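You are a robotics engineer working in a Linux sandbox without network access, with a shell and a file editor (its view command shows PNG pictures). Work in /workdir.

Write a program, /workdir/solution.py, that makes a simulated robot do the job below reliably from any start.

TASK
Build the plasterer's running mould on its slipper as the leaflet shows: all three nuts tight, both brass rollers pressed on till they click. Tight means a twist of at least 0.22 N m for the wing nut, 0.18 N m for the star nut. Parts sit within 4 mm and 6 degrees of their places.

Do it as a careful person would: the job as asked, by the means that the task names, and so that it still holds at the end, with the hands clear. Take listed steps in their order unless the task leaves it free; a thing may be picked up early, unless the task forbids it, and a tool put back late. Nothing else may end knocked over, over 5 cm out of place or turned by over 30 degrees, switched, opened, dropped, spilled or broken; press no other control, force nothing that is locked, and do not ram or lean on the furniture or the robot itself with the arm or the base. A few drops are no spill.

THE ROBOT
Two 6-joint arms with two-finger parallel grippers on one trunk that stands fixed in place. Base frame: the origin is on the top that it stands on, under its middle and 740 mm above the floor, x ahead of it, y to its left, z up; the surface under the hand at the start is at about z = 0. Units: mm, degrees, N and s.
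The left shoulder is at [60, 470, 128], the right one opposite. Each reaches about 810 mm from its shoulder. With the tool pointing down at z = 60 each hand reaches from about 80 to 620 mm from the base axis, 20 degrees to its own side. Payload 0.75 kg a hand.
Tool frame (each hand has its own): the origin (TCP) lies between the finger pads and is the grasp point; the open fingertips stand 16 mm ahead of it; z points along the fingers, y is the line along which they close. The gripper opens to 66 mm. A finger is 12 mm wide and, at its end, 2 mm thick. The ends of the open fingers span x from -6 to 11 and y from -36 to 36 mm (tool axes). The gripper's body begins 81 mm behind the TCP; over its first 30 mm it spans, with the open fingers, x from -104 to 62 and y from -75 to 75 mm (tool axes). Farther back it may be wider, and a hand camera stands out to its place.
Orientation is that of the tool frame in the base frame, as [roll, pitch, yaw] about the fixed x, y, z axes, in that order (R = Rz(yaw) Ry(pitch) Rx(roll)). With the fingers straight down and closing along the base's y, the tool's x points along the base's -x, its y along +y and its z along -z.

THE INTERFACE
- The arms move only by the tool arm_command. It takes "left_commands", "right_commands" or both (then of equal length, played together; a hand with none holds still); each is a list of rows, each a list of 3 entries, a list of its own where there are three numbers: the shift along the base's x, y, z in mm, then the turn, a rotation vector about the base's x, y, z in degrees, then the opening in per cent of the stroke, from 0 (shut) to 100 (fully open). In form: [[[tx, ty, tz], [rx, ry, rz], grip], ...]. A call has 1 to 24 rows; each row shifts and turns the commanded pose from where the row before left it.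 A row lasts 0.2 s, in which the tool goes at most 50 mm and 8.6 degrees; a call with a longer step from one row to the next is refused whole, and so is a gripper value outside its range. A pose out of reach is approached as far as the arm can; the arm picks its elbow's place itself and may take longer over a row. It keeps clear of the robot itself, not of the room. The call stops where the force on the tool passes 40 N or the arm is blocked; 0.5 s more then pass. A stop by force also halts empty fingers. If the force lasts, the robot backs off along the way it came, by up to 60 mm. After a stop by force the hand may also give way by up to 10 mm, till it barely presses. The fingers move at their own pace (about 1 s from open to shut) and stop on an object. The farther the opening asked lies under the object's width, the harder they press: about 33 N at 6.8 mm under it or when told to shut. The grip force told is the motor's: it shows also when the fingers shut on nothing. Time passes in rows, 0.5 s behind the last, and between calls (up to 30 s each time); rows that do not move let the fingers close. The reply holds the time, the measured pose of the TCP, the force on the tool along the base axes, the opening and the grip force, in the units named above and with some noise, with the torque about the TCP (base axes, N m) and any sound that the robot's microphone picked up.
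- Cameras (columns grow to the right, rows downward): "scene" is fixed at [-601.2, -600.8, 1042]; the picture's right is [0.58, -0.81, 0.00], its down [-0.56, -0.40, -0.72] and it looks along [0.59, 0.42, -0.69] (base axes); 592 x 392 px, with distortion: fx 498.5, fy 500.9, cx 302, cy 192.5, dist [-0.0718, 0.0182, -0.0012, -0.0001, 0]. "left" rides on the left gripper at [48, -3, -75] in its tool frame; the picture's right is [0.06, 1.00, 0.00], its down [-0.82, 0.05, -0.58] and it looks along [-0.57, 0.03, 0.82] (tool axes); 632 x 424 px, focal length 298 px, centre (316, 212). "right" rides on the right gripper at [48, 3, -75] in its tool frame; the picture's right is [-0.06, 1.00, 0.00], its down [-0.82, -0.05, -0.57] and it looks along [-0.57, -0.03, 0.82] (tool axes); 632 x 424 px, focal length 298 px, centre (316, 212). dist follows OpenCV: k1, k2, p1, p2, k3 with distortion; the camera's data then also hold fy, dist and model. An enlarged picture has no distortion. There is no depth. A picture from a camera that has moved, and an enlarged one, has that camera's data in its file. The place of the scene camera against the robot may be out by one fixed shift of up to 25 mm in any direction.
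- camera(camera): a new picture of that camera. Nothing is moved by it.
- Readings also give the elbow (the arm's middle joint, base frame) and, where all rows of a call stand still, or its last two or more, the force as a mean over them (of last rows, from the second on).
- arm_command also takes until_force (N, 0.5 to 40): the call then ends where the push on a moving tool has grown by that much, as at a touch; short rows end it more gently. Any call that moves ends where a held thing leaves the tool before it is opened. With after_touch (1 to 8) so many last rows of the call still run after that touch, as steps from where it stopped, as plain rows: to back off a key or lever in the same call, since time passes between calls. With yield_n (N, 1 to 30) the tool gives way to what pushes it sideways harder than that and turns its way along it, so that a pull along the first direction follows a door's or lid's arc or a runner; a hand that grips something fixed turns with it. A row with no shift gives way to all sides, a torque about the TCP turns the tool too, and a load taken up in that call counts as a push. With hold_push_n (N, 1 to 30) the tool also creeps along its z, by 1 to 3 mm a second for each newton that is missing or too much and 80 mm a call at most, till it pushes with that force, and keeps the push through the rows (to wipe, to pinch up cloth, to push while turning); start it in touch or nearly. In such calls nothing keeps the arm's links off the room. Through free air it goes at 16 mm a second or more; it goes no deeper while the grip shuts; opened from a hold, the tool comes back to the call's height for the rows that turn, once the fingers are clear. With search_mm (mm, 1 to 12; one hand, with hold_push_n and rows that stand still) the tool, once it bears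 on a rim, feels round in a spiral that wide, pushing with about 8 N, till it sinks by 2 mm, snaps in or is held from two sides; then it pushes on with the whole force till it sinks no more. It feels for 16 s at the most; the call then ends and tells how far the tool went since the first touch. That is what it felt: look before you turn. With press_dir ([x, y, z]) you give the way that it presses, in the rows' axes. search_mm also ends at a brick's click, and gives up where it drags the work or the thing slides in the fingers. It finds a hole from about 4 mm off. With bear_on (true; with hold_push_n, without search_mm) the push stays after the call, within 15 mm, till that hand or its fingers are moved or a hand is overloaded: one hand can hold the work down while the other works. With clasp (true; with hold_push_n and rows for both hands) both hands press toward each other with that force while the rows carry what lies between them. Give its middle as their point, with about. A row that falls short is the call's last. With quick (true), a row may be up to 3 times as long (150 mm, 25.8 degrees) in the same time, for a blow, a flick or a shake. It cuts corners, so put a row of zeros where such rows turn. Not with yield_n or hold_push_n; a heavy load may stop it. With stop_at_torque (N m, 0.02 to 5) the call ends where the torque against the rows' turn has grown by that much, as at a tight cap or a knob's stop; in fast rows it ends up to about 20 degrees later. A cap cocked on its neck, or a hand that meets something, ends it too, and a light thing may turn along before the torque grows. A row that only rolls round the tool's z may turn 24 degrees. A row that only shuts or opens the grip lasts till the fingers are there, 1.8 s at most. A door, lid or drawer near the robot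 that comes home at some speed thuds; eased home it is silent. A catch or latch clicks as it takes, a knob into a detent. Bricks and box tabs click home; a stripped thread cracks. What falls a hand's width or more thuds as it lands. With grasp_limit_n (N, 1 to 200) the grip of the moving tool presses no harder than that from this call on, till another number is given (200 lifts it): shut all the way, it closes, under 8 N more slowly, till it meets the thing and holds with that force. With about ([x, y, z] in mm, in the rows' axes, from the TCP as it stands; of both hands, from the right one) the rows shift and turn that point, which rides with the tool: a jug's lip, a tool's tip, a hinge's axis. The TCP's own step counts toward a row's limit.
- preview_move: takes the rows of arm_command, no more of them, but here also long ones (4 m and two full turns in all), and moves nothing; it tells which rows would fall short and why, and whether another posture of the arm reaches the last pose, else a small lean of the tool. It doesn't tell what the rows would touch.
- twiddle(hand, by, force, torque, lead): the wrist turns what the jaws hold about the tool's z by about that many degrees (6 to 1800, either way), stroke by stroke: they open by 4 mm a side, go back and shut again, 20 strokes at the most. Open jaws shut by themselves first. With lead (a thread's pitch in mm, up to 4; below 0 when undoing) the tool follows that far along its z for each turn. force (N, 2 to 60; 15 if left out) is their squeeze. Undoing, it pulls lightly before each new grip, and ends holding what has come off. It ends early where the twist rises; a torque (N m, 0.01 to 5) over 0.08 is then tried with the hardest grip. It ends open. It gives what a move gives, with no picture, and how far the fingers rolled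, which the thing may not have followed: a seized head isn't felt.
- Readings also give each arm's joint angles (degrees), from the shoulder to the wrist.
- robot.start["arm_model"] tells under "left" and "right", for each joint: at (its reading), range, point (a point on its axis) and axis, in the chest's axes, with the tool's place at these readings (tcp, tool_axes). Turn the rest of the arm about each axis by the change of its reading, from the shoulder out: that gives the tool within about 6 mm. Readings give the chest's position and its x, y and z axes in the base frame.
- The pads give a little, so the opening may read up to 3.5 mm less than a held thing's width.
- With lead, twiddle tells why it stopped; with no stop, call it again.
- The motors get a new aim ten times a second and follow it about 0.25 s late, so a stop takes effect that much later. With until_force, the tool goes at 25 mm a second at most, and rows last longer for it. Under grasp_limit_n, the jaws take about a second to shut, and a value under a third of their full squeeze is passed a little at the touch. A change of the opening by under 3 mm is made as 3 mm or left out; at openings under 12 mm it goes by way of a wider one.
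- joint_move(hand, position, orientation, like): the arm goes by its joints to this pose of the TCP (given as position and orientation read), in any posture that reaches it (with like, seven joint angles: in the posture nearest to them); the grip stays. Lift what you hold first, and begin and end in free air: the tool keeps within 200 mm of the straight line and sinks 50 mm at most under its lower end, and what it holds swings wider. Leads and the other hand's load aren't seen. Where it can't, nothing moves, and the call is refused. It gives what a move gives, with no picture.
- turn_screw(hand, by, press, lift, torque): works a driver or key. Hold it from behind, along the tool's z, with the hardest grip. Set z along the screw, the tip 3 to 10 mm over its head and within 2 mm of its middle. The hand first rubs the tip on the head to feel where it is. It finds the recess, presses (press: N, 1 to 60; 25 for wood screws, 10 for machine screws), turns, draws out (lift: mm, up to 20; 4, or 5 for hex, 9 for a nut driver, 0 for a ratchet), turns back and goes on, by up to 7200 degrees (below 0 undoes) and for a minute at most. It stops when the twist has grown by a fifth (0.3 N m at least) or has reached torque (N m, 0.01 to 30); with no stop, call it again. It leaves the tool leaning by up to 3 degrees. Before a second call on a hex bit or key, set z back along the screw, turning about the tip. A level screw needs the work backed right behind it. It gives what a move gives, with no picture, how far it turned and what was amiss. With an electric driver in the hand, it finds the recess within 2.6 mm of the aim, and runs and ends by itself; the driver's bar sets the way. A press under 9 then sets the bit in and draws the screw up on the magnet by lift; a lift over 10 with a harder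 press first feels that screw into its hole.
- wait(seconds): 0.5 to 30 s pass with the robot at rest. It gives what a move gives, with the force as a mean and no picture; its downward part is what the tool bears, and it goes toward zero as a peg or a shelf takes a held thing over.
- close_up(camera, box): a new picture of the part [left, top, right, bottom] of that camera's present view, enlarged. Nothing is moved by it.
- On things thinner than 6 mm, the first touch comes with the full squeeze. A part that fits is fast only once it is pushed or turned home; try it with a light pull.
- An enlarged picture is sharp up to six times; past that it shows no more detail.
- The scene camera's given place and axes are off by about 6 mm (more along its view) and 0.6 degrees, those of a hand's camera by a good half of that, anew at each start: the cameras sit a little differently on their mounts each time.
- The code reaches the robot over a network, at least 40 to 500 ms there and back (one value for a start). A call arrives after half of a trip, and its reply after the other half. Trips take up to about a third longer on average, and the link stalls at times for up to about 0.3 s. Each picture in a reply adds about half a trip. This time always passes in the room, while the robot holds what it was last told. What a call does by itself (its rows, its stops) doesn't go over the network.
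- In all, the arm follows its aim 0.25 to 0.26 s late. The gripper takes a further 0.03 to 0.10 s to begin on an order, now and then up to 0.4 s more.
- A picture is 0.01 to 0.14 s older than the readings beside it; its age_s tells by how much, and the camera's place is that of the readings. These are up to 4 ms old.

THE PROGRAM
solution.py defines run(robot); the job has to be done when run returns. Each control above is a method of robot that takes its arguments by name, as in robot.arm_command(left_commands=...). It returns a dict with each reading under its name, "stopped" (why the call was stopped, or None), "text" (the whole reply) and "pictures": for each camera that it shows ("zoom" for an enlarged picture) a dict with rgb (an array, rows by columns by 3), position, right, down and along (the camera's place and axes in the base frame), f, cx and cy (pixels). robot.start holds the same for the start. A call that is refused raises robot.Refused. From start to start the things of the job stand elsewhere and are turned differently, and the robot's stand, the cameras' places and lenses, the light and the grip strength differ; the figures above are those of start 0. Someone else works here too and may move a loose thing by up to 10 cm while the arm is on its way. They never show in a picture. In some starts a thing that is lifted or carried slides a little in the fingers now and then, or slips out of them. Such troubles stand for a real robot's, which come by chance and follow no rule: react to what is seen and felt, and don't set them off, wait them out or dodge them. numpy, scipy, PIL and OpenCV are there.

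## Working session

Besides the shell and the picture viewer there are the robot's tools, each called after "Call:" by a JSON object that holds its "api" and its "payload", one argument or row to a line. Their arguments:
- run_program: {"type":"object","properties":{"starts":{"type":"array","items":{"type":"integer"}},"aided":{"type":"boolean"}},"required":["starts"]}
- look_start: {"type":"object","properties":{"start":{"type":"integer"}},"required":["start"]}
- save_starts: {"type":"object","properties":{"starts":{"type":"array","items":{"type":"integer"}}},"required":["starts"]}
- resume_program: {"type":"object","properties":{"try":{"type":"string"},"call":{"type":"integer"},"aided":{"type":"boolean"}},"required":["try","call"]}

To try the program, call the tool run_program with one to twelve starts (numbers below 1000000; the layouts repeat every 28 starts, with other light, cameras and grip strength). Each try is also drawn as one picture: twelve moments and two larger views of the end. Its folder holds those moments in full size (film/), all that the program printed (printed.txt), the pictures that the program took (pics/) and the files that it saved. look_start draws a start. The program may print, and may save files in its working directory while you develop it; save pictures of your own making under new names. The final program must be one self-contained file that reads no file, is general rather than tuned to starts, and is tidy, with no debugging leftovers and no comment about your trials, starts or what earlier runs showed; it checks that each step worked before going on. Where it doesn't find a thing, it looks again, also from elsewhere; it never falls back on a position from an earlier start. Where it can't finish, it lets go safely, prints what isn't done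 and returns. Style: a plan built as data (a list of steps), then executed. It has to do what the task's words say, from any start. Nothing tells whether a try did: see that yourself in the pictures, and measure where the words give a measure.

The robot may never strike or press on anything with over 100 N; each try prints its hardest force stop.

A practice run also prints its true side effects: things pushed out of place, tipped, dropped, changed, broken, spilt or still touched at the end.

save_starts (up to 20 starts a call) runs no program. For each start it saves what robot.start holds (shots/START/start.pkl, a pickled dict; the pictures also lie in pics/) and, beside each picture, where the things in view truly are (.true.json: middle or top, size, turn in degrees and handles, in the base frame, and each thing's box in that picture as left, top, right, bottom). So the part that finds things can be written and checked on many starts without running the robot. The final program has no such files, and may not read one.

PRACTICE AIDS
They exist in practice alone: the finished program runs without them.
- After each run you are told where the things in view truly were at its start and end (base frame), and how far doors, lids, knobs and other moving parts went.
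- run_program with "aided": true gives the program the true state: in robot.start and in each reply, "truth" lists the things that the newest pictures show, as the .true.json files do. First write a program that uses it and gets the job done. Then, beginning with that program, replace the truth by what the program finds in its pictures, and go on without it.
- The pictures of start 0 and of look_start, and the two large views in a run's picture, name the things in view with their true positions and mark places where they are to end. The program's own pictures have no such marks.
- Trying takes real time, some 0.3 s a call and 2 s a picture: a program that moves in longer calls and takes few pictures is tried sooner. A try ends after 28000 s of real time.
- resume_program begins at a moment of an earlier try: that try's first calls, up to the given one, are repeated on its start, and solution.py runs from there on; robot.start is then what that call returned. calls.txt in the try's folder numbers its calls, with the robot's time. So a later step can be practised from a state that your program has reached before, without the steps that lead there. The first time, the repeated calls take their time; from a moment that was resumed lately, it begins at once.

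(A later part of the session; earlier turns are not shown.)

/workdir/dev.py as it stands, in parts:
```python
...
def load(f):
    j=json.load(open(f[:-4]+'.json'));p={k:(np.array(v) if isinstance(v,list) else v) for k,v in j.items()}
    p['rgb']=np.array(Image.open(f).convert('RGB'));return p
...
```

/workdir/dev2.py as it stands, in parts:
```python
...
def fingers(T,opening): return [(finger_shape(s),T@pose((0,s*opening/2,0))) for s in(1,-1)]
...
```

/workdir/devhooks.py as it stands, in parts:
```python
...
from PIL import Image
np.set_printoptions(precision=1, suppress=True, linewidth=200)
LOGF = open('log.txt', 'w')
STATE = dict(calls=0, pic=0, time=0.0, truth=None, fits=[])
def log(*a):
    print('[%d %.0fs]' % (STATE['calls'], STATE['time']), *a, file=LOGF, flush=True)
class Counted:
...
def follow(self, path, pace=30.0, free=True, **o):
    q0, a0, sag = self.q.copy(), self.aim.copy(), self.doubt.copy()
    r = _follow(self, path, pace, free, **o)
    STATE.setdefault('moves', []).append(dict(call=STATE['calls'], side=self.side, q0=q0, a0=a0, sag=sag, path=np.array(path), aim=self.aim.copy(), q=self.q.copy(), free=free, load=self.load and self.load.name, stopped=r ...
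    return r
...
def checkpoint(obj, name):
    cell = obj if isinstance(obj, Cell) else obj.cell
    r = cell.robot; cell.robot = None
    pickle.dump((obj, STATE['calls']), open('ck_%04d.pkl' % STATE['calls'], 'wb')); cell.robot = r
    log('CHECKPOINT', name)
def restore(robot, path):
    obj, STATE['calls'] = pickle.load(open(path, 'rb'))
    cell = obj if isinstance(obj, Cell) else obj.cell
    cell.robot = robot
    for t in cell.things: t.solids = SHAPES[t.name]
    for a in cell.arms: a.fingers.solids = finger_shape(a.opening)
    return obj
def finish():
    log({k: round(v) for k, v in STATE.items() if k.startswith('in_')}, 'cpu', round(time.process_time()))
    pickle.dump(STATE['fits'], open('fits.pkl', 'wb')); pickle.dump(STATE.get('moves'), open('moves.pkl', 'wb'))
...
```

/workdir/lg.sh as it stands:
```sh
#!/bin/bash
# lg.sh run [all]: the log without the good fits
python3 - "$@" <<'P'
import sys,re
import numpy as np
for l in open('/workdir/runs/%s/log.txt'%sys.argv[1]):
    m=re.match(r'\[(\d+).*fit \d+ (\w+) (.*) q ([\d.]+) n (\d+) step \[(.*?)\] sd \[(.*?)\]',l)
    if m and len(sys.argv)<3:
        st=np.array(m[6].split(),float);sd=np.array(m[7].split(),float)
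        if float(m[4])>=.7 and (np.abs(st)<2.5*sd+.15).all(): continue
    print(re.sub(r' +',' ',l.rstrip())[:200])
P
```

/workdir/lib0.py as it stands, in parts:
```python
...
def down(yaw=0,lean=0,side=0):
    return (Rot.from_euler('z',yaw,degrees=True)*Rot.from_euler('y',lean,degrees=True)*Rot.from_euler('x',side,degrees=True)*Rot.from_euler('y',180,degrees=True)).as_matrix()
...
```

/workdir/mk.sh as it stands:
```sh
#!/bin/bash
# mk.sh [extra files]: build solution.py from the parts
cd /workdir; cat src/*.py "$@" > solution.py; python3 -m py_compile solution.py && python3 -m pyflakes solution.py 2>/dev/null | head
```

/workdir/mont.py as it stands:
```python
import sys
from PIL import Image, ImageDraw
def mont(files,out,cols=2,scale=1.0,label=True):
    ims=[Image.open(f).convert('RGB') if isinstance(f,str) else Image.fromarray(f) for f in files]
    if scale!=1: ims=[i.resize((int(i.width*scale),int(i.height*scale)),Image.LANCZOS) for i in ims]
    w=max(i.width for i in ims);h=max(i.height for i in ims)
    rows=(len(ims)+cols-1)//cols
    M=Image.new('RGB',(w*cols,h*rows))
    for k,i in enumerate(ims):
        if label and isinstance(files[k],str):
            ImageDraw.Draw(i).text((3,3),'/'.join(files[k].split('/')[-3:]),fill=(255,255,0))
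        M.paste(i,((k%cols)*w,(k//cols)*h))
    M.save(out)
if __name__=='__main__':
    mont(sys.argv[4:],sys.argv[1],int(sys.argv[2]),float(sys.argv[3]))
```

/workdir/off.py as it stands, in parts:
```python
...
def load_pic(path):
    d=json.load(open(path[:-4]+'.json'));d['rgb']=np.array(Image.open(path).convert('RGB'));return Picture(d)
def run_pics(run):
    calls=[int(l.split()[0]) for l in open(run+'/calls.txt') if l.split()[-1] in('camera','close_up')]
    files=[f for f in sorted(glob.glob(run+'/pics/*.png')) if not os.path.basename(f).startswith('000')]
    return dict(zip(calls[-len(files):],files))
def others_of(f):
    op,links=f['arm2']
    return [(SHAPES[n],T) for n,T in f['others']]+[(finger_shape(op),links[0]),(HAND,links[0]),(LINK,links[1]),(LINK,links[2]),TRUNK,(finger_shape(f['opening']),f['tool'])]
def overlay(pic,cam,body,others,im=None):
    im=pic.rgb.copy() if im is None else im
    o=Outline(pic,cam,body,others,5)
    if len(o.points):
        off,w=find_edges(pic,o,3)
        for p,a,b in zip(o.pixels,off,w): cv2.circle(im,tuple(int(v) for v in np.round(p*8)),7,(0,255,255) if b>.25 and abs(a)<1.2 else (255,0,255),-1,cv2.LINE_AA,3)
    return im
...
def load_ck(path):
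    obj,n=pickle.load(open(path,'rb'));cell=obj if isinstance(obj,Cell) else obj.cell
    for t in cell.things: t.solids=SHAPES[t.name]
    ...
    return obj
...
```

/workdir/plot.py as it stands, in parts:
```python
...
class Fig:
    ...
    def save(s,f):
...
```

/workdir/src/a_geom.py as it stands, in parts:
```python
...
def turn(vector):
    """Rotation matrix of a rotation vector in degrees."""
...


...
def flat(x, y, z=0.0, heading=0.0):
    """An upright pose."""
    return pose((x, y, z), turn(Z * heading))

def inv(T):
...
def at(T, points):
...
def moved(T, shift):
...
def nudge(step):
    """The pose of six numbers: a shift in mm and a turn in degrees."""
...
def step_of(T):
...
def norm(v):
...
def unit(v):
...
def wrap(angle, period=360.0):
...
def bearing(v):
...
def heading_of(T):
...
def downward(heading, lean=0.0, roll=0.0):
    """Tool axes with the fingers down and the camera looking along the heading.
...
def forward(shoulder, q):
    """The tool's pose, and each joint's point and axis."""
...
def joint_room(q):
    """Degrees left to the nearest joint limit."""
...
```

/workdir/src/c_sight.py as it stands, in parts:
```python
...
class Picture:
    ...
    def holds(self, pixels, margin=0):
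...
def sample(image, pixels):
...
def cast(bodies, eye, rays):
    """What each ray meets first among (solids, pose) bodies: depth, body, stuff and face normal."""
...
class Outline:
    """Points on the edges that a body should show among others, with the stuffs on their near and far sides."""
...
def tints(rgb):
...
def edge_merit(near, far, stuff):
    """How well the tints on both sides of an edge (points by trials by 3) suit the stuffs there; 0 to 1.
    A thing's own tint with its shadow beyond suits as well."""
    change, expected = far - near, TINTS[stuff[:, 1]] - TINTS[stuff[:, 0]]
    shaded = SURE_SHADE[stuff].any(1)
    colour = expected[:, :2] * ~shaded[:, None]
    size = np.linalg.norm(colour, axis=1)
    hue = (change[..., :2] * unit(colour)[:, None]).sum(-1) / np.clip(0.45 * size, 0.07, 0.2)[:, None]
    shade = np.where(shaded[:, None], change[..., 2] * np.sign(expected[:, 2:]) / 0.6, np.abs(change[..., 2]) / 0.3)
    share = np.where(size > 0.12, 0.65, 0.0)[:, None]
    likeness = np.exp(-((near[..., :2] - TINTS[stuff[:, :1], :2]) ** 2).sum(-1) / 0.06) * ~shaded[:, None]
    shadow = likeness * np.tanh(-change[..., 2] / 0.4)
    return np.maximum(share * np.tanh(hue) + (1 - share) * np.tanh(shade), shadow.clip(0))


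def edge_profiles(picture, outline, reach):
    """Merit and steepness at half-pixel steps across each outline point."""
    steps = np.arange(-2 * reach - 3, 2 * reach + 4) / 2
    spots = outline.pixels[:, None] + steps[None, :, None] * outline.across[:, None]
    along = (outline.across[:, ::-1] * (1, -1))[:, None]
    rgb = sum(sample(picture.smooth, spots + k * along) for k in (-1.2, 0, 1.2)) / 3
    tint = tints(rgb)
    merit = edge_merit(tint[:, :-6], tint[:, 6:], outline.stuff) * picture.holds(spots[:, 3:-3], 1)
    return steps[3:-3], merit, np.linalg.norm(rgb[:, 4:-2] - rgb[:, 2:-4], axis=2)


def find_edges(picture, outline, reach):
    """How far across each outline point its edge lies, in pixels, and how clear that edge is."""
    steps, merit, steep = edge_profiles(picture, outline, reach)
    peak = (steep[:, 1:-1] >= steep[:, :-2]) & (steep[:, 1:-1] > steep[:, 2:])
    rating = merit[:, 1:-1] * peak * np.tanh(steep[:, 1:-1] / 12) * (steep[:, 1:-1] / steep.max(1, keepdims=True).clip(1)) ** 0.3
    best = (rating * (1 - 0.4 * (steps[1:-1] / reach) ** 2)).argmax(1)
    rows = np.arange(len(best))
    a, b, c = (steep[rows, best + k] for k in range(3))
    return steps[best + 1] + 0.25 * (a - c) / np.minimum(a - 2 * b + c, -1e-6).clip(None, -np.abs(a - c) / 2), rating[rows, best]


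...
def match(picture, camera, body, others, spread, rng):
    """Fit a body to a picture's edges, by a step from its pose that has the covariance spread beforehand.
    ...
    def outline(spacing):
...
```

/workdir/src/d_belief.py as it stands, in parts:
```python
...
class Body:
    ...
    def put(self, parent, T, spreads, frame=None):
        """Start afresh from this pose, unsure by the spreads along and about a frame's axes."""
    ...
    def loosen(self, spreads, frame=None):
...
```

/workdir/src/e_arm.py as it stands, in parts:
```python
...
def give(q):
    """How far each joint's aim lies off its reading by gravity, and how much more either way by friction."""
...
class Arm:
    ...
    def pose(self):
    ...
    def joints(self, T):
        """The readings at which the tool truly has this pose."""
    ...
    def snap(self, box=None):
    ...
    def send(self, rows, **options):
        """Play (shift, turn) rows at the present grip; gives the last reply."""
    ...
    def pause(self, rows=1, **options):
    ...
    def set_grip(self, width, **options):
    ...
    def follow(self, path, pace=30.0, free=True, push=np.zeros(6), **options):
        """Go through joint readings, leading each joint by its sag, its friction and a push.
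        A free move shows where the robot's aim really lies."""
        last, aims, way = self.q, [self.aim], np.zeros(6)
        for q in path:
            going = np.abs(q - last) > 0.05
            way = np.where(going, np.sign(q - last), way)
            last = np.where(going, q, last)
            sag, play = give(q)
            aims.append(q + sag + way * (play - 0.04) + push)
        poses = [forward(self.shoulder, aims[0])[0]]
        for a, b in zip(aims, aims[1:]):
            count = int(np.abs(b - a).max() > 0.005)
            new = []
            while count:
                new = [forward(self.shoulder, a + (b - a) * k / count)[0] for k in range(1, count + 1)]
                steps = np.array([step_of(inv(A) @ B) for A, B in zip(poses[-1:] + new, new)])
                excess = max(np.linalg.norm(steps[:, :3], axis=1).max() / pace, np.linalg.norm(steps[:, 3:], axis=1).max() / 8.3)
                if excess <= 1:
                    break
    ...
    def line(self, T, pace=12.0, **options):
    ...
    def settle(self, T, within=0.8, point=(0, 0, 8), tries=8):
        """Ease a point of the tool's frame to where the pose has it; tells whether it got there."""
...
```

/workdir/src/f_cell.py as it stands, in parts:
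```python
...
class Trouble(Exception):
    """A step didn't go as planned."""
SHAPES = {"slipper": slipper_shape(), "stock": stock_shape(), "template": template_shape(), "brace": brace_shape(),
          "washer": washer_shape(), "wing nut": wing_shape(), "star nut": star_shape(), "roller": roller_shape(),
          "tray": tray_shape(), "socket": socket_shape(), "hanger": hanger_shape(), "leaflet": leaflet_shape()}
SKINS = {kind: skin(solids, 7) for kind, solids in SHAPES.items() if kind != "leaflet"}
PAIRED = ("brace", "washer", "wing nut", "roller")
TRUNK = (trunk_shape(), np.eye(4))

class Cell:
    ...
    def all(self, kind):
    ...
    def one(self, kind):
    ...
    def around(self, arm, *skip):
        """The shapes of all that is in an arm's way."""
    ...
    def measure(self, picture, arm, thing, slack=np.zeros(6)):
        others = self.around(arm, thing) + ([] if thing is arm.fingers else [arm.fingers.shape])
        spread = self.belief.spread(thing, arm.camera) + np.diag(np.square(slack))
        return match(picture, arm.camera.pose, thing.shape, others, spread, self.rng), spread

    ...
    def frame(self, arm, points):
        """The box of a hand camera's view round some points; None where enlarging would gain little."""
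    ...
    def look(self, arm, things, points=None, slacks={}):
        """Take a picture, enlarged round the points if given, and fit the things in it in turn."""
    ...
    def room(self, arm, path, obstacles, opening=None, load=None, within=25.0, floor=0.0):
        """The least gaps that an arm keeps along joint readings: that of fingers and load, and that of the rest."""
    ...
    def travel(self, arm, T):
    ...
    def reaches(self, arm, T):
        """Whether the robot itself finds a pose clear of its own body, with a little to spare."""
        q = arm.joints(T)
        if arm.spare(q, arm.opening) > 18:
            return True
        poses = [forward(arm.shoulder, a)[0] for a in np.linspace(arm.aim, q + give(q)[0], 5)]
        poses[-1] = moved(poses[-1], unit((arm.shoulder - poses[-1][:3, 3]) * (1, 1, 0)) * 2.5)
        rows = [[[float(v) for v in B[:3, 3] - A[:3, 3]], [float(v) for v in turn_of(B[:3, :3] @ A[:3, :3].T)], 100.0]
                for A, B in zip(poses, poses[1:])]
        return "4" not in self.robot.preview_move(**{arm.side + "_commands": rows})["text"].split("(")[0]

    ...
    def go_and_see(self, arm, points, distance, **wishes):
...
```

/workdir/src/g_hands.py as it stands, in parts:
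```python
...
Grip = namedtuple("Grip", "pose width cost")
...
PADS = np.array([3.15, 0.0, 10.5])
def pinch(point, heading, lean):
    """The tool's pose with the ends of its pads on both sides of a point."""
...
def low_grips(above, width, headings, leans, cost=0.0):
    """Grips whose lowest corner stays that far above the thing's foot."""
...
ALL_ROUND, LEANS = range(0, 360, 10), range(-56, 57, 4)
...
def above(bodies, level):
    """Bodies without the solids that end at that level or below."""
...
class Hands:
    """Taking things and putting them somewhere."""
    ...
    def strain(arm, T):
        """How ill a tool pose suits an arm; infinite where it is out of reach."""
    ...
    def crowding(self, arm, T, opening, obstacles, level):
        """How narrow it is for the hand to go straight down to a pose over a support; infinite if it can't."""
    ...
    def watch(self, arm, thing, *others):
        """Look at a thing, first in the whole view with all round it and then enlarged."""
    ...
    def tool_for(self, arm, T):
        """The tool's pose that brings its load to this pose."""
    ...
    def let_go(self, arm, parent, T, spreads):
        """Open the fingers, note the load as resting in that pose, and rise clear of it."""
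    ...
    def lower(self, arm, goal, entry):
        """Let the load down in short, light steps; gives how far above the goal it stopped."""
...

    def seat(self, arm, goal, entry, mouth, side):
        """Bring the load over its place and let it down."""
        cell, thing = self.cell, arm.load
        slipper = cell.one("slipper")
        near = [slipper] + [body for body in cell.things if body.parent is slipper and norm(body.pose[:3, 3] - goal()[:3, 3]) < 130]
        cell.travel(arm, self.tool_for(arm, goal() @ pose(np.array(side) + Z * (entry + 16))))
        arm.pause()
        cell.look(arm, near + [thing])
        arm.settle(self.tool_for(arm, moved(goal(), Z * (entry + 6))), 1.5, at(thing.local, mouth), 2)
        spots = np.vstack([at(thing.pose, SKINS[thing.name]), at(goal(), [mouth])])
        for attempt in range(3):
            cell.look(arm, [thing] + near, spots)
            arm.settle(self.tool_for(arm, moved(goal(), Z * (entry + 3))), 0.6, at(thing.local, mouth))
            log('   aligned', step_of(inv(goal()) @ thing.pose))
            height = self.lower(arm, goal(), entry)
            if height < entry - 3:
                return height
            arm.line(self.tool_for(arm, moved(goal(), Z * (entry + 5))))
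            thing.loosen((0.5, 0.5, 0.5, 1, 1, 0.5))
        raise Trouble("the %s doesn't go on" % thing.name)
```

View /workdir/v/a.png

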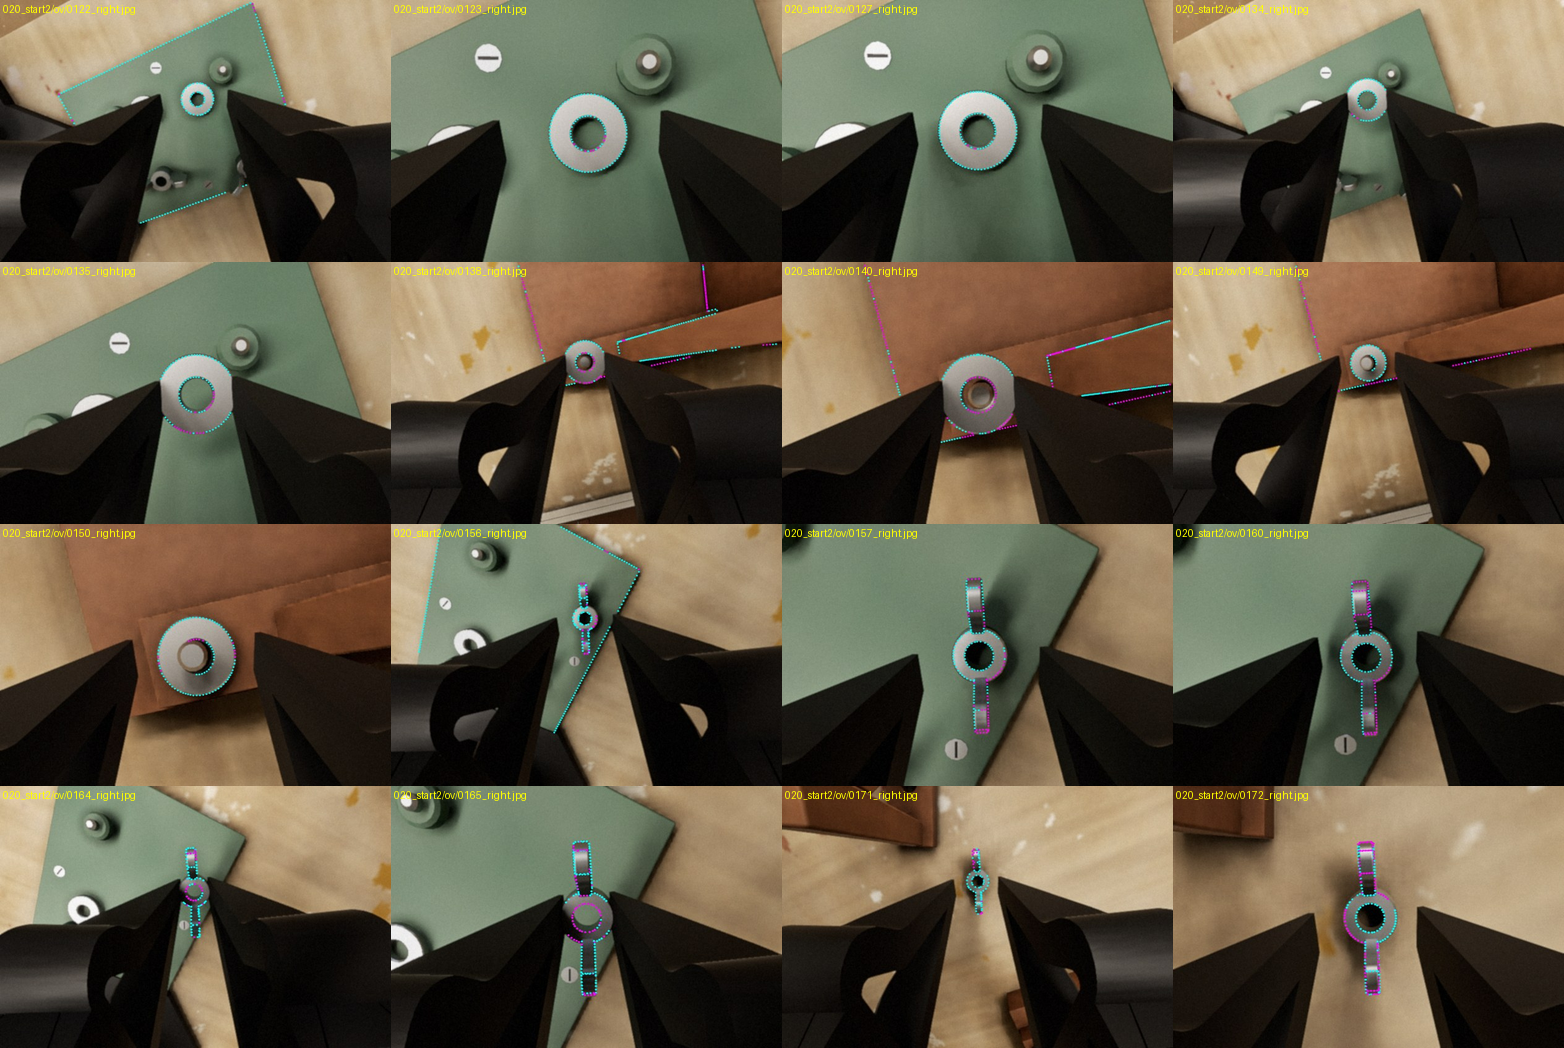

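```bash
cd /workdir && cat > t5.py <<'E'
exec(open('off.py').read())
run='runs/020_start2';F=pickle.load(open(run+'/fits.pkl','rb'));P=run_pics(run)
f=[f for f in F if f['pic']==140 and f['kind']=='slipper'][0];pic=load_pic(P[140])
o=Outline(pic,f['cam'],(SHAPES['slipper'],f['T']),others_of(f),12)
off,w=find_edges(pic,o,6)
for p,a,b,s in zip(o.pixels,off,w,o.stuff): print(p.round(0),'%.1f %.2f'%(a,b),s,end=' | ')
im=overlay(pic,f['cam'],(SHAPES['slipper'],f['T']),others_of(f))
Image.fromarray(np.hstack([pic.rgb,im])).save('v/a.png')
E
python3 t5.py
```

```text
[133.   5.] -1.0 0.21 [1 0] | [136.  17.] -1.1 0.16 [1 0] | [140.  28.] 0.3 0.37 [1 0] | [143.  40.] -1.2 0.15 [1 0] | [146.  52.] -1.1 0.16 [1 0] | [149.  63.] -1.4 0.17 [1 0] | [152.  74.] 1.0 0.19 [1 0] | [155.  86.] -1.8 0.06 [1 0] | [158.  97.] 0.8 0.14 [1 0] | [161. 108.] -1.0 0.20 [1 0] | [164. 119.] 0.9 0.25 [1 0] | [167. 130.] 0.2 0.11 [1 0] | [170. 141.] -1.4 0.12 [1 0] | [173. 152.] 2.0 0.16 [1 0] | [176. 163.] 0.2 0.28 [1 0] | [179. 173.] -0.0 0.25 [1 0] | [182. 184.] 1.1 0.13 [1 0] | [185. 195.] 0.6 0.23 [1 0] | [188. 205.] -0.2 0.57 [1 0] | [190. 215.] 0.1 0.49 [1 0] | [259. 291.] -0.1 0.67 [1 0] | [269. 288.] -0.0 0.84 [1 0] | [279. 286.] 0.2 0.90 [1 0] | [289. 284.] 0.3 0.86 [1 0] | [299. 282.] -2.1 0.94 [1 0] | [310. 279.] 5.7 0.03 [1 0] | [320. 277.] 1.5 0.98 [3 0] | [351. 270.] -4.6 0.03 [1 0] | [361. 268.] 4.6 0.02 [1 0] | [372. 265.] -2.0 0.73 [1 0] | [532. 230.] -2.9 0.24 [1 0] | [542. 227.] -2.1 0.26 [1 0] | [553. 225.] -4.2 0.11 [1 0] | [564. 222.] -1.2 0.07 [1 0] | [575. 220.] -2.4 0.56 [1 0] | [586. 217.] -3.3 0.32 [1 0] | [598. 215.] 0.6 0.27 [1 0] | [609. 213.] -3.2 0.36 [1 0] | [620. 210.] -1.7 0.26 [1 0] | 
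```

View /workdir/v/a.png

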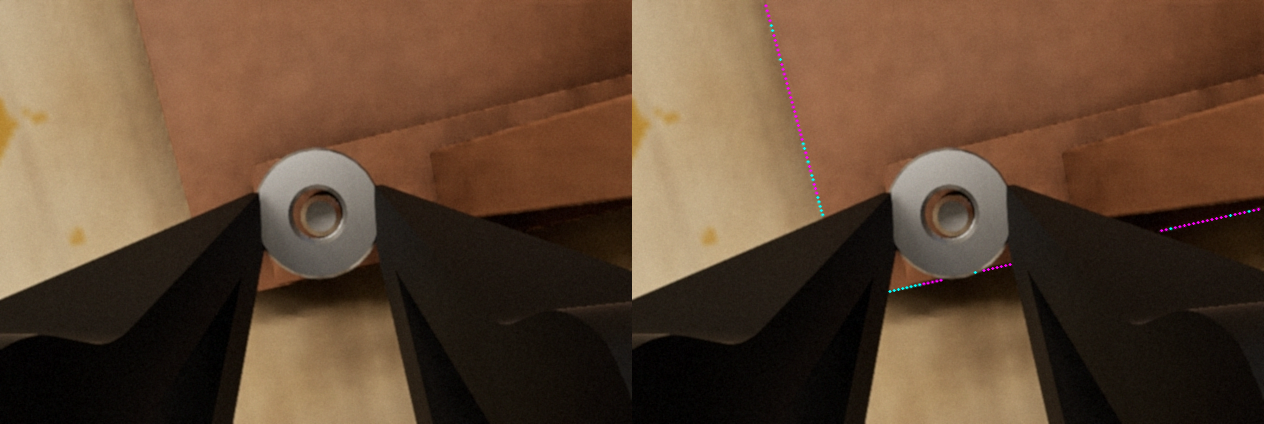

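```bash
cd /workdir && cat >> t5.py <<'E'
print()
st=np.arange(-8,9);k=slice(2,14)
rgb=sample(pic.rgb.astype(np.float32),o.pixels[k,None]+st[None,:,None]*o.across[k,None]).mean(0)
print(rgb.T.round(0));print(tints(rgb).T.round(2))
E
python3 t5.py | tail -6
```

```text
[[151. 150. 149. 149. 148. 150. 148. 141. 137. 137. 136. 135. 134. 135. 136. 137. 139.]
 [103. 103. 102. 102. 101. 102. 102.  98.  98. 102. 104. 105. 105. 105. 106. 107. 108.]
 [ 74.  74.  72.  72.  71.  72.  71.  67.  67.  70.  72.  73.  72.  73.  74.  75.  75.]]
[[ 0.36  0.35  0.36  0.36  0.36  0.36  0.36  0.35  0.31  0.28  0.25  0.24  0.23  0.23  0.23  0.23  0.23]
 [-0.3  -0.31 -0.32 -0.32 -0.32 -0.32 -0.32 -0.35 -0.35 -0.34 -0.33 -0.33 -0.34 -0.33 -0.33 -0.33 -0.33]
 [ 4.8   4.8   4.79  4.78  4.78  4.79  4.78  4.74  4.73  4.74  4.76  4.76  4.75  4.76  4.76  4.78  4.78]]
```

```bash
cd /workdir && cat > reg.py <<'E'
exec(open('off.py').read())
import collections,time
Q=collections.defaultdict(list);t0=time.time()
for run in sys.argv[1:]:
    run='runs/'+run
    F=pickle.load(open(run+'/fits.pkl','rb'));P=run_pics(run);seen=set()
    for f in F[::-1]:
        if f['pic'] not in P or f['kind']=='fingers' or (f['pic'],f['kind'],tuple((f['T'][:2,3]/20).round())) in seen: continue
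        seen.add((f['pic'],f['kind'],tuple((f['T'][:2,3]/20).round())))
        pic=load_pic(P[f['pic']]);sp=np.diag(np.square([1,1,.7,.3,.3,.5]));o=others_of(f)
        m=match(pic,f['cam'],(SHAPES[f['kind']],f['T']),o,sp,rng)
        if m is None or m.count<15: continue
        b=match(pic,f['cam'],(SHAPES[f['kind']],f['T']@nudge(np.array([9,-8,0,0,0,0.]))),o,sp,rng)
        Q[f['kind']].append((m.quality,norm(m.step[:3]),0 if b is None or b.count<15 else b.quality))
for k,v in Q.items():
    v=np.array(v);print('%-9s n %d q mean %.2f low'%(k,len(v),v[:,0].mean()),np.sort(v[:,0])[:6],'step %.2f'%v[:,1].mean(),'false mean %.2f'%v[:,2].mean(),np.sort(v[:,2])[-4:])
print(time.time()-t0)
E
python3 reg.py 012_start2 020_start2 011_start2
python3 - <<'E'
s=open('/workdir/src/c_sight.py').read()
a=s.index('    steps = np.arange(-2 * reach - 3');b=s.index('def find_edges')
s=s[:a]+'''    steps = np.arange(-2 * reach - 5, 2 * reach + 6) / 2
    spots = outline.pixels[:, None] + steps[None, :, None] * outline.across[:, None]
    along = (outline.across[:, ::-1] * (1, -1))[:, None]
    rgb = sum(sample(picture.smooth, spots + k * along) for k in (-1.2, 0, 1.2)) / 3
    tint, colour = tints(rgb), rgb - rgb.mean(2, keepdims=True)
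    near, far = np.dstack([tint[:, :-10, :2], tint[:, 2:-8, 2]]), np.dstack([tint[:, 10:, :2], tint[:, 8:-2, 2]])
    slopes = np.dstack([rgb[:, 6:-4] - rgb[:, 4:-6], colour[:, 8:-2] - colour[:, 2:-8]])
    return steps[5:-5], edge_merit(near, far, outline.stuff) * picture.holds(spots[:, 5:-5], 1), np.linalg.norm(slopes, axis=2)


'''+s[b:]
s=s.replace("np.clip(0.45 * size, 0.07, 0.2)","np.clip(0.36 * size, 0.07, 0.2)")
open('/workdir/src/c_sight.py','w').write(s)
E
python3 reg.py 012_start2 020_start2 011_start2
```

```text
slipper   n 23 q mean 0.81 low [0.29 0.31 0.32 0.6  0.62 0.65] step 0.52 false mean 0.18 [0.32 0.37 0.39 0.4 ]
brace     n 13 q mean 0.88 low [0.79 0.82 0.82 0.84 0.84 0.86] step 0.22 false mean 0.08 [0.13 0.13 0.15 0.17]
stock     n 21 q mean 0.91 low [0.62 0.74 0.75 0.85 0.86 0.88] step 0.57 false mean 0.14 [0.16 0.28 0.55 0.6 ]
tray      n 4 q mean 0.78 low [0.57 0.61 0.95 1.  ] step 0.05 false mean 0.06 [0.   0.   0.12 0.12]
socket    n 5 q mean 0.59 low [0.42 0.52 0.53 0.53 0.97] step 0.16 false mean 0.00 [0.   0.   0.   0.01]
wing nut  n 7 q mean 0.77 low [0.64 0.71 0.75 0.76 0.8  0.86] step 0.28 false mean 0.13 [0.12 0.16 0.18 0.22]
washer    n 9 q mean 0.93 low [0.74 0.78 0.93 0.96 0.97 1.  ] step 0.47 false mean 0.03 [0.02 0.03 0.07 0.12]
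34.513152837753296
slipper   n 23 q mean 0.91 low [0.64 0.65 0.69 0.76 0.83 0.88] step 0.56 false mean 0.19 [0.38 0.42 0.43 0.43]
brace     n 13 q mean 0.89 low [0.8  0.81 0.81 0.82 0.84 0.88] step 0.24 false mean 0.09 [0.13 0.15 0.16 0.17]
stock     n 21 q mean 0.92 low [0.65 0.71 0.79 0.85 0.85 0.88] step 0.60 false mean 0.14 [0.18 0.3  0.48 0.59]
tray      n 4 q mean 0.85 low [0.7  0.72 0.98 1.  ] step 0.16 false mean 0.15 [0.  0.  0.3 0.3]
socket    n 5 q mean 0.62 low [0.51 0.52 0.53 0.53 1.  ] step 0.27 false mean 0.00 [0.   0.   0.   0.01]
wing nut  n 7 q mean 0.83 low [0.76 0.76 0.78 0.8  0.87 0.89] step 0.37 false mean 0.13 [0.14 0.16 0.18 0.23]
washer    n 9 q mean 0.93 low [0.74 0.79 0.92 0.97 0.97 1.  ] step 0.52 false mean 0.04 [0.03 0.06 0.08 0.1 ]
35.04689025878906
```

```bash
cd /workdir && python3 - <<'E'
s=open('/workdir/src/f_cell.py').read()
s=s.replace('''        spread = self.belief.spread(thing, arm.camera) + np.diag(np.square(slack))
''','''        sight = at(inv(thing.pose), arm.camera.pose[:3, 3]) * SIZE_ERROR / np.ptp(SKINS.get(thing.name, [0, 400]), axis=0).max()
        spread = self.belief.spread(thing, arm.camera) + np.diag(np.square(slack))
        spread[:3, :3] += np.outer(sight, sight)
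''')
s=s.replace('''TRUNK = (''','''SIZE_ERROR = 0.4
TRUNK = (''')
s=s.replace('''        poses = [forward(arm.shoulder, a)[0] for a in np.linspace(arm.aim, q + give(q)[0], 5)]
''','''        sag, play = give(q)
        aim = q + sag + play * np.sign(q - arm.joints(moved(T, Z * 5)))
        poses = [forward(arm.shoulder, a)[0] for a in np.linspace(arm.aim, aim, 5)]
''').replace("(1, 1, 0)) * 2.5)","(1, 1, 0)) * 1.5)")
open('/workdir/src/f_cell.py','w').write(s)
E
cat > t4.py <<'E'
exec(open('off.py').read())
c=load_ck('runs/020_start2/ck_0165.pkl');H=Hands(c);L,R=c.arms;S=c.one('slipper')
t=c.all('wing nut')[0];t.put(None,flat(250,-252,0,160),np.ones(6));R.load=None
for nm,g in (('hub',low_grips(2.0,15,(90,),[0])[0]),('tips',Grip(pinch(Z*12,0,0)@pose((3.15,0,0)),41,0))):
  for a in range(0,360,15):
    T=S.pose@flat(42,-107,39,a)@g.pose;q=R.joints(T)
    ob=above([b.shape for b in c.things if b.known and b is not t]+[TRUNK],39)
    print(nm,'head %.0f'%bearing(-T[:3,0]),'q6 %.0f'%q[5],'strain %.1f'%H.strain(R,T),c.room(R,[q],ob,g.width+8,within=30))
E
python3 t4.py
```

```text
hub head 90 q6 -28 strain 0.1 [0.49 2.81]
hub head 105 q6 -43 strain 0.1 [0.46 1.03]
hub head 120 q6 -58 strain 0.1 [ 0.44 -0.37]
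hub head 135 q6 -73 strain 0.1 [ 0.42 14.72]
hub head 150 q6 -88 strain 0.1 [ 0.41 16.11]
hub head 165 q6 -103 strain 0.1 [ 0.42 16.67]
hub head -180 q6 -118 strain 0.2 [ 0.43 17.95]
hub head -165 q6 -133 strain 0.2 [ 0.44 17.95]
hub head -150 q6 -148 strain 0.2 [ 0.47 19.05]
hub head -135 q6 -163 strain 0.3 [ 0.5  25.74]
hub head -120 q6 -178 strain inf [ 0.51 22.33]
hub head -105 q6 166 strain 0.4 [ 0.47 20.96]
hub head -90 q6 151 strain 0.2 [ 0.44 23.08]
hub head -75 q6 136 strain 0.2 [ 0.41 20.97]
hub head -60 q6 121 strain 0.2 [ 0.39 22.29]
hub head -45 q6 106 strain 0.1 [ 0.37 26.76]
hub head -30 q6 91 strain 0.1 [ 0.37 19.05]
hub head -15 q6 76 strain 0.1 [ 0.37 17.96]
hub head 0 q6 61 strain 0.1 [ 0.38 17.94]
hub head 15 q6 46 strain 0.1 [ 0.4 16.6]
hub head 30 q6 31 strain 0.1 [ 0.42 16.16]
hub head 45 q6 16 strain 0.1 [ 0.45 21.27]
hub head 60 q6 1 strain 0.1 [ 0.49 15.78]
hub head 75 q6 -13 strain 0.1 [0.52 9.72]
tips head 0 q6 62 strain 0.1 [ 6.98 22.64]
tips head 15 q6 47 strain 0.1 [ 7.31 17.43]
tips head 30 q6 32 strain 0.1 [ 9.06 17.75]
tips head 45 q6 17 strain 0.1 [12.1  23.51]
tips head 60 q6 1 strain 0.1 [13.49 19.31]
tips head 75 q6 -14 strain 0.1 [13.46 14.78]
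tips head 90 q6 -29 strain 0.1 [13.5   5.33]
tips head 105 q6 -44 strain 0.1 [13.95  6.04]
tips head 120 q6 -59 strain 0.1 [13.38  4.09]
tips head 135 q6 -74 strain 0.1 [12.15 20.18]
tips head 150 q6 -89 strain 0.1 [ 9.09 17.68]
tips head 165 q6 -104 strain 0.1 [ 7.33 17.49]
tips head -180 q6 -119 strain 0.2 [ 6.99 22.64]
tips head -165 q6 -133 strain 0.2 [ 5.99 17.43]
tips head -150 q6 -148 strain 0.2 [ 6.48 17.75]
tips head -135 q6 -163 strain 0.3 [ 8.46 23.51]
tips head -120 q6 -178 strain inf [11.83 22.97]
tips head -105 q6 167 strain 0.4 [13.5  21.35]
tips head -90 q6 152 strain 0.2 [13.63 23.38]
tips head -75 q6 137 strain 0.2 [13.78 21.35]
tips head -60 q6 122 strain 0.2 [11.85 22.92]
tips head -45 q6 107 strain 0.1 [ 8.49 27.81]
tips head -30 q6 92 strain 0.1 [ 6.5  17.68]
tips head -15 q6 77 strain 0.1 [ 5.98 17.49]
```

```bash
cd /workdir && python3 - <<'E'
s=open('/workdir/src/g_hands.py').read()
a=s.index('    def seat(')
s=s[:a]+'''    def sighting(self, arm, T, target):
        """A tool pose near this one from which the hand's camera sees some points past its load."""
        cell, thing = self.cell, arm.load
        obstacles, load = cell.around(arm, thing), at(thing.local, SKINS[thing.name])
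        rated = []
        for heading in range(0, 360, 30):
            for far in (0, 12, 24):
                near = moved(T, turn(Z * heading) @ X * far)
                eye, q = at(near, arm.camera.local[:3, 3]), arm.joints(near)
                depth = cast(obstacles + [(arm.fingers.solids, near), (thing.solids, near @ thing.local)], eye, unit(target - eye))[0]
                hidden = (depth < np.linalg.norm(target - eye, axis=1) - 6).mean()
                if joint_room(q) > 0.5:
                    rated.append((hidden + far / 100, len(rated), near, q))
        for _, _, near, q in sorted(rated):
            if cell.room(arm, [q], obstacles, load=load).min() > 7:
                return near
        return T

    def seat(self, arm, goal, entry, mouth):
        """Bring the load over its place and let it down."""
        cell, thing = self.cell, arm.load
        slipper = cell.one("slipper")
        near = [slipper] + [body for body in cell.things if body.parent is slipper and norm(body.pose[:3, 3] - goal()[:3, 3]) < 130]
        ring = np.array(mouth) + Z * entry + [(x, y, 0) for x in (-7, 0, 7) for y in (-7, 0, 7)]
        cell.travel(arm, self.sighting(arm, self.tool_for(arm, moved(goal(), Z * (entry + 15))), at(goal(), ring)))
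        arm.pause()
        cell.look(arm, near + [thing])
        cell.look(arm, near + [thing], np.vstack([at(thing.pose, SKINS[thing.name]), at(goal(), ring)]))
        arm.line(self.tool_for(arm, moved(goal(), Z * (entry + 7))))
        for attempt in range(3):
            cell.look(arm, [thing] + near, np.vstack([at(thing.pose, SKINS[thing.name]), at(goal(), ring)]))
            arm.settle(self.tool_for(arm, moved(goal(), Z * (entry + 3))), 0.6, at(thing.local, mouth))
            log('   aligned', step_of(inv(goal()) @ thing.pose))
            height = self.lower(arm, goal(), entry)
            if height < entry - 3 or thing.name.endswith('nut'):
                return height
            arm.line(self.tool_for(arm, moved(goal(), Z * (entry + 5))))
            thing.loosen((0.5, 0.5, 0.5, 1, 1, 0.5))
        raise Trouble("the %s doesn't go on" % thing.name)
'''
open('/workdir/src/g_hands.py','w').write(s)
E
cat > exp2.py <<'E'
def show(c,A,name,pts=None):
    p=A.snap(None if pts is None else c.frame(A,pts)); Image.fromarray(p.rgb).save('v_%04d_%s.jpg'%(STATE['calls'],name))
def run(robot):
    robot=Counted(robot);t0=time.time()
    c=restore(robot,'/workdir/runs/020_start2/ck_0165.pkl');L,R=c.arms;H=Hands(c)
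    S,K=c.one('slipper'),c.one('stock')
    try:
        c.all('washer')[0].local=flat(42,-107,34)
        t=c.all('wing nut')[0];loc=flat(42,-107,39)
        g=inv(t.local);best=min((H.strain(R,S.pose@loc@flat(0,0,0,a)@g)+H.crowding(R,S.pose@loc@flat(0,0,10,a)@g,24,above(c.around(R,t),45),45),a) for a in ALL_ROUND);log(best)
        loc=loc@flat(0,0,0,best[1])
        H.seat(R,lambda:S.pose@loc,14,(0,0,0))
        checkpoint(c,'wing on')
        pts=at(S.pose@loc,[[0,0,-10],[0,0,50]])
        T=pose(at(S.pose,[-120,-150,110]),downward(10,-25))
        log(c.go_and_see(L,at(S.pose@loc,[[0,0,0],[0,0,30]]),170,slopes=(15,25,40)));show(c,L,'all');show(c,L,'z',pts)
        checkpoint(c,'observer')
        r=R.pause(3);log(r['right_force'])
        for F in (3,6):
            q=R.q.copy();r=R.follow([q],free=False,push=R.strain(-Z*F,PADS)+np.sign(R.strain(-Z,PADS))*give(q)[1]*(0,1,1,0,0,0));r=R.pause(3);log(F,r['right_force'],step_of(inv(S.pose@loc)@t.pose));show(c,L,'z',pts)
        R.follow([R.q],free=False);R.set_grip(26);show(c,L,'z',pts);show(c,R,'z',pts)
    except Exception: log(traceback.format_exc())
    finish();print('real',time.time()-t0)
E
./mk.sh devhooks.py exp2.py
```

```text
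(no output)
```

Call:
{"api": "resume_program", "payload": {
  "try": "020_start2",
  "call": 165
}}

```text
start 2: the program ran to its end; ended at 217 s after 30 calls; force stops 0; side effects: none; picture: runs/021_start2/film.png
truly, at the start (base frame, mm): mould slipper middle [212.0, -24.0, 27.0], turned -74.0 degrees; mould stock middle [215.0, 195.0, 83.0], turned -90.0 degrees; zinc template middle [161.0, 314.0, 89.0], turned -90.0 degrees; mould brace middle [177.0, -349.0, 48.0], turned -92.0 degrees; thick washer middle [23.0, -282.0, 11.0], turned -101.0 degrees; mould brace middle [256.0, -340.0, 48.0], turned -117.0 degrees; thick washer middle [16.0, -320.0, 11.0], turned -88.0 degrees; wing nut middle [81.0, -267.0, 20.0], turned -61.0 degrees; guide roller middle [136.0, 157.0, 9.0], turned -88.0 degrees; wing nut middle [67.0, -329.0, 20.0], turned -98.0 degrees; guide roller middle [-2.0, 285.0, 9.0], turned -76.0 degrees; star nut middle [-5.0, 228.0, 15.0], turned -63.0 degrees; masking tape roll middle [510.0, 450.0, 18.0], turned -90.0 degrees; leaflet middle [485.0, -46.0, 133.0], turned -86.0 degrees
truly, at the end (base frame, mm): mould slipper middle [207.0, -8.0, 27.0], turned -90.0 degrees; mould stock middle [208.0, -8.0, 83.0], turned -89.0 degrees; zinc template middle [161.0, 314.0, 89.0], turned -90.0 degrees; mould brace middle [250.0, -73.0, 70.0], turned -90.0 degrees; thick washer middle [250.0, -114.0, 37.0], turned -100.0 degrees; mould brace middle [256.0, -340.0, 48.0], turned -117.0 degrees; thick washer middle [16.0, -320.0, 11.0], turned -88.0 degrees; wing nut middle [249.0, -115.0, 58.0], turned 1.0 degrees; guide roller middle [136.0, 157.0, 9.0], turned -88.0 degrees; wing nut middle [67.0, -329.0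, 20.0], turned -98.0 degrees; guide roller middle [-2.0, 285.0, 9.0], turned -76.0 degrees; star nut middle [-5.0, 228.0, 15.0], turned -63.0 degrees; leaflet middle [485.0, -46.0, 133.0], turned -86.0 degrees
real 64.5881130695343
```

```bash
cd /workdir && ./lg.sh 021_start2 | tail -32; python3 mont.py v/a.png 4 0.62 runs/021_start2/ov/*.jpg runs/021_start2/v_*.jpg
```

```text
[165 0s] (np.float64(1.2071040753220534), 90)
[168 193s] fit 168 right stock q 1.00 n 24 step [-0.6 -0.3 -1.4 -0.1 -1.4 0.1] sd [0.5 0.5 1.1 0.3 0.3 0.2]
[169 193s] fit 169 right slipper q 0.66 n 238 step [-0.9 -0.3 -0.4 -0.1 0.1 0.2] sd [0.3 0.3 0.8 0.2 0.2 0.2]
[171 195s] fit 171 right brace q 0.45 n 75 step [ 0. 0. 0. 0. -0.1 -0.2] sd [0.3 0.3 0.7 0.3 0.2 0.2]
[177 201s] aligned [ 0.3 -0.3 17.1 -0.1 -0.2 0. ]
[178 202s] lower [-0.9 0.1 9.9 0.3 0.2 0.1]
[179 203s] lower [-0.6 -0.4 6.8 0.3 0.3 0. ]
[180 204s] lower [-0.6 -0.3 6.7 0.5 0.1 0. ]
[180 204s] CHECKPOINT wing on
[182 210s] True
[184 210s] CHECKPOINT observer
[185 211s] [-0.8, -3.3, 16.2]
[187 213s] 3 [0.9, 2.4, 8.9] [-0.5 -0.3 6.5 0.4 -0.1 -0. ]
[190 215s] 6 [0.1, 2.7, 12.2] [-0.5 -0.4 6.4 0.2 0.1 0.2]
[195 217s] {'in_arm_command': 53, 'in_camera': 2, 'in_close_up': 7} cpu 3
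```

View /workdir/v/a.png

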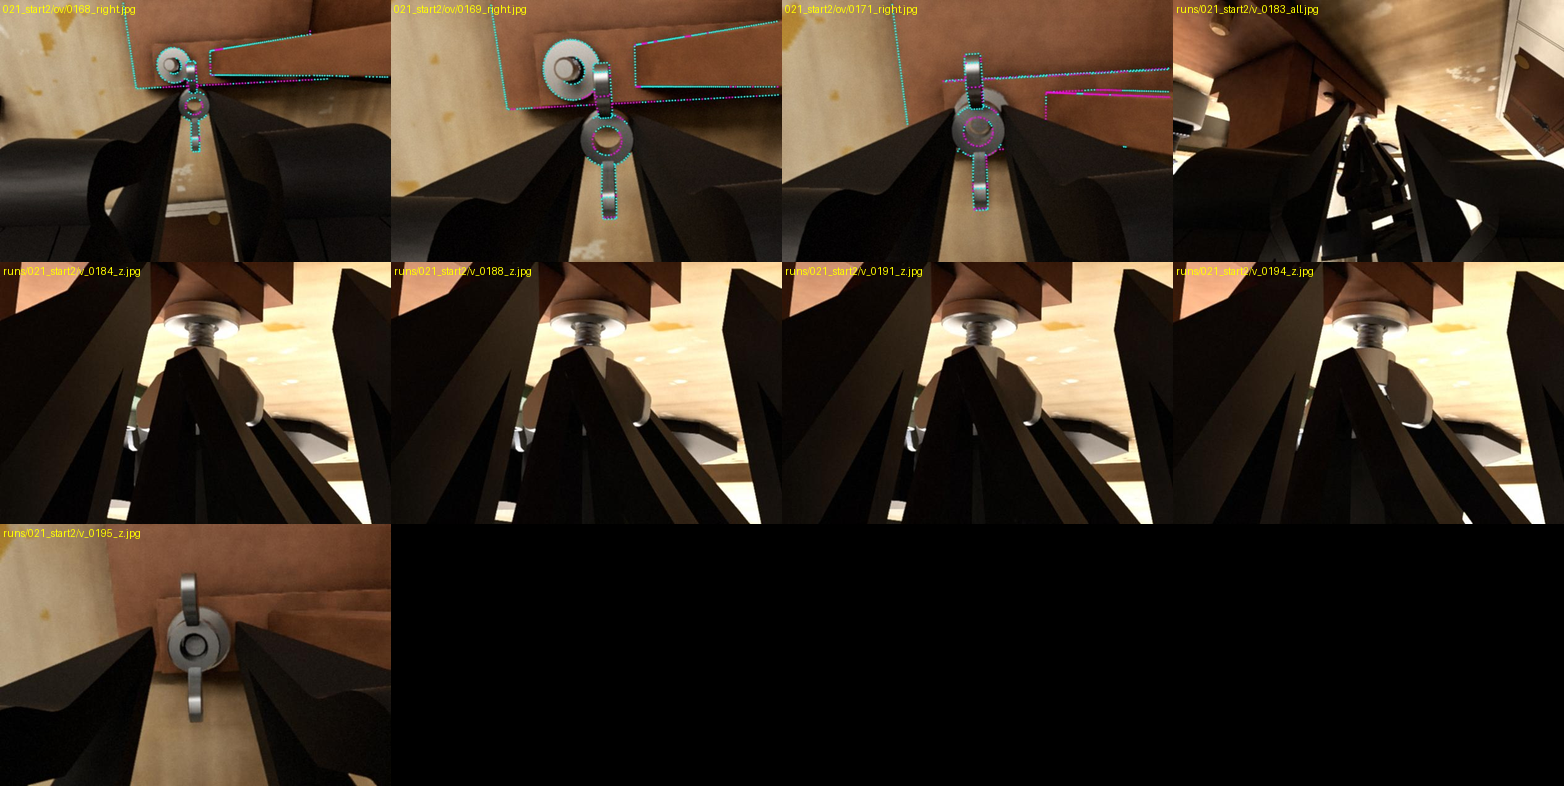

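```bash
cd /workdir
cat > exp2.py <<'E'
def show(c,A,name,pts=None):
    p=A.snap(None if pts is None else c.frame(A,pts)); Image.fromarray(p.rgb).save('v_%04d_%s.jpg'%(STATE['calls'],name))
def roll(A,by,rate,**o):
    n=int(np.ceil(abs(by)/rate));z=forward(A.shoulder,A.aim)[0][:3,2]
    A.aim=A.aim+np.eye(6)[5]*by
    return A.send([(np.zeros(3),z*by/n)]*n,**o)
def run(robot):
    robot=Counted(robot);t0=time.time()
    c=restore(robot,'/workdir/runs/021_start2/ck_0180.pkl');L,R=c.arms;H=Hands(c)
    S,K=c.one('slipper'),c.one('stock');A=R
    try:
        t=c.all('wing nut')[0];h=heading_of(inv(S.pose)@t.pose)
        H.let_go(R,S,S.pose@flat(42,-107,46,h),(.3,.3,1,.3,.3,2));H.watch(R,t,S);log('nut',step_of(t.local))
        def tool(head):
            return pose(at(S.pose,(42,-107,t.local[2,3]+21)),S.pose[:3,:3]@downward(head))
        def head(): return heading_of(t.local)+90
        start=78-(78-head())%180;log('start',start)
        A.set_grip(52);c.travel(A,moved(tool(start),Z*25));A.pause();H.watch(A,t,S);A.settle(moved(tool(start),Z*15),1.);A.settle(tool(start))
        for k in range(16):
            A.set_grip(0);log('grip',A.opening,'q6',A.q[5])
            q0=A.q.copy();by=min(164-A.q[5],183)
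            r=roll(A,by,8,stop_at_torque=.12);log('turned',A.q-q0,'tq',r['right_torque'],r['right_force'])
            if r['stopped']: break
            d=A.q[5]-q0[5];t.local=t.local@flat(0,0,0,-d);t.loosen((0,0,.7,0,0,2))
            A.set_grip(52);c.look(A,[S,t],at(t.pose,SKINS[t.name]));log('nut',step_of(t.local)[:3],heading_of(t.local))
            start=78-wrap(78-head(),180);roll(A,A.joints(tool(start))[5]-A.q[5],23);log('back',A.pose[:3,3]-tool(start)[:3,3]);A.settle(tool(start),1.,tries=2)
            if k%3==2: checkpoint(c,'stroke')
        checkpoint(c,'stop')
    except Exception: log(traceback.format_exc())
    finish();print('real',time.time()-t0)
E
sed -i 's/^np.set_printoptions(precision=1/np.set_printoptions(precision=2/' devhooks.py; ./mk.sh devhooks.py exp2.py
```

```text
(no output)
```

Call:
{"api": "resume_program", "payload": {
  "try": "021_start2",
  "call": 180
}}

```text
start 2: the program ran to its end; ended at 306 s after 59 calls; force stops 0; side effects: rm stock is still touched; picture: runs/022_start2/film.png
truly, at the start (base frame, mm): mould slipper middle [212.0, -24.0, 27.0], turned -74.0 degrees; mould stock middle [215.0, 195.0, 83.0], turned -90.0 degrees; zinc template middle [161.0, 314.0, 89.0], turned -90.0 degrees; mould brace middle [177.0, -349.0, 48.0], turned -92.0 degrees; thick washer middle [23.0, -282.0, 11.0], turned -101.0 degrees; mould brace middle [256.0, -340.0, 48.0], turned -117.0 degrees; thick washer middle [16.0, -320.0, 11.0], turned -88.0 degrees; wing nut middle [81.0, -267.0, 20.0], turned -61.0 degrees; guide roller middle [136.0, 157.0, 9.0], turned -88.0 degrees; wing nut middle [67.0, -329.0, 20.0], turned -98.0 degrees; guide roller middle [-2.0, 285.0, 9.0], turned -76.0 degrees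; star nut middle [-5.0, 228.0, 15.0], turned -63.0 degrees; masking tape roll middle [510.0, 450.0, 18.0], turned -90.0 degrees; leaflet middle [485.0, -46.0, 133.0], turned -86.0 degrees
truly, at the end (base frame, mm): mould slipper middle [188.0, -34.0, 27.0], turned -101.0 degrees; mould stock middle [189.0, -30.0, 83.0], turned -101.0 degrees; zinc template middle [161.0, 314.0, 89.0], turned -90.0 degrees; mould brace middle [217.0, -106.0, 70.0], turned -101.0 degrees; thick washer middle [209.0, -146.0, 37.0], turned -112.0 degrees; mould brace middle [256.0, -340.0, 48.0], turned -117.0 degrees; thick washer middle [16.0, -320.0, 11.0], turned -88.0 degrees; wing nut middle [209.0, -146.0, 55.0], turned 142.0 degrees; guide roller middle [136.0, 157.0, 9.0], turned -88.0 degrees; wing nut middle [67.0, -329.0, 20.0], turned -98.0 degrees; guide roller middle [-2.0, 285.0, 9.0], turned -76.0 degrees; star nut middle [-5.0, 228.0, 15.0], turned -63.0 degrees; leaflet middle [485.0, -46.0, 133.0], turned -86.0 degrees; masking tape roll middle [510.0, 450.0, 18.0], turned -90.0 degrees
real 173.73638319969177
```

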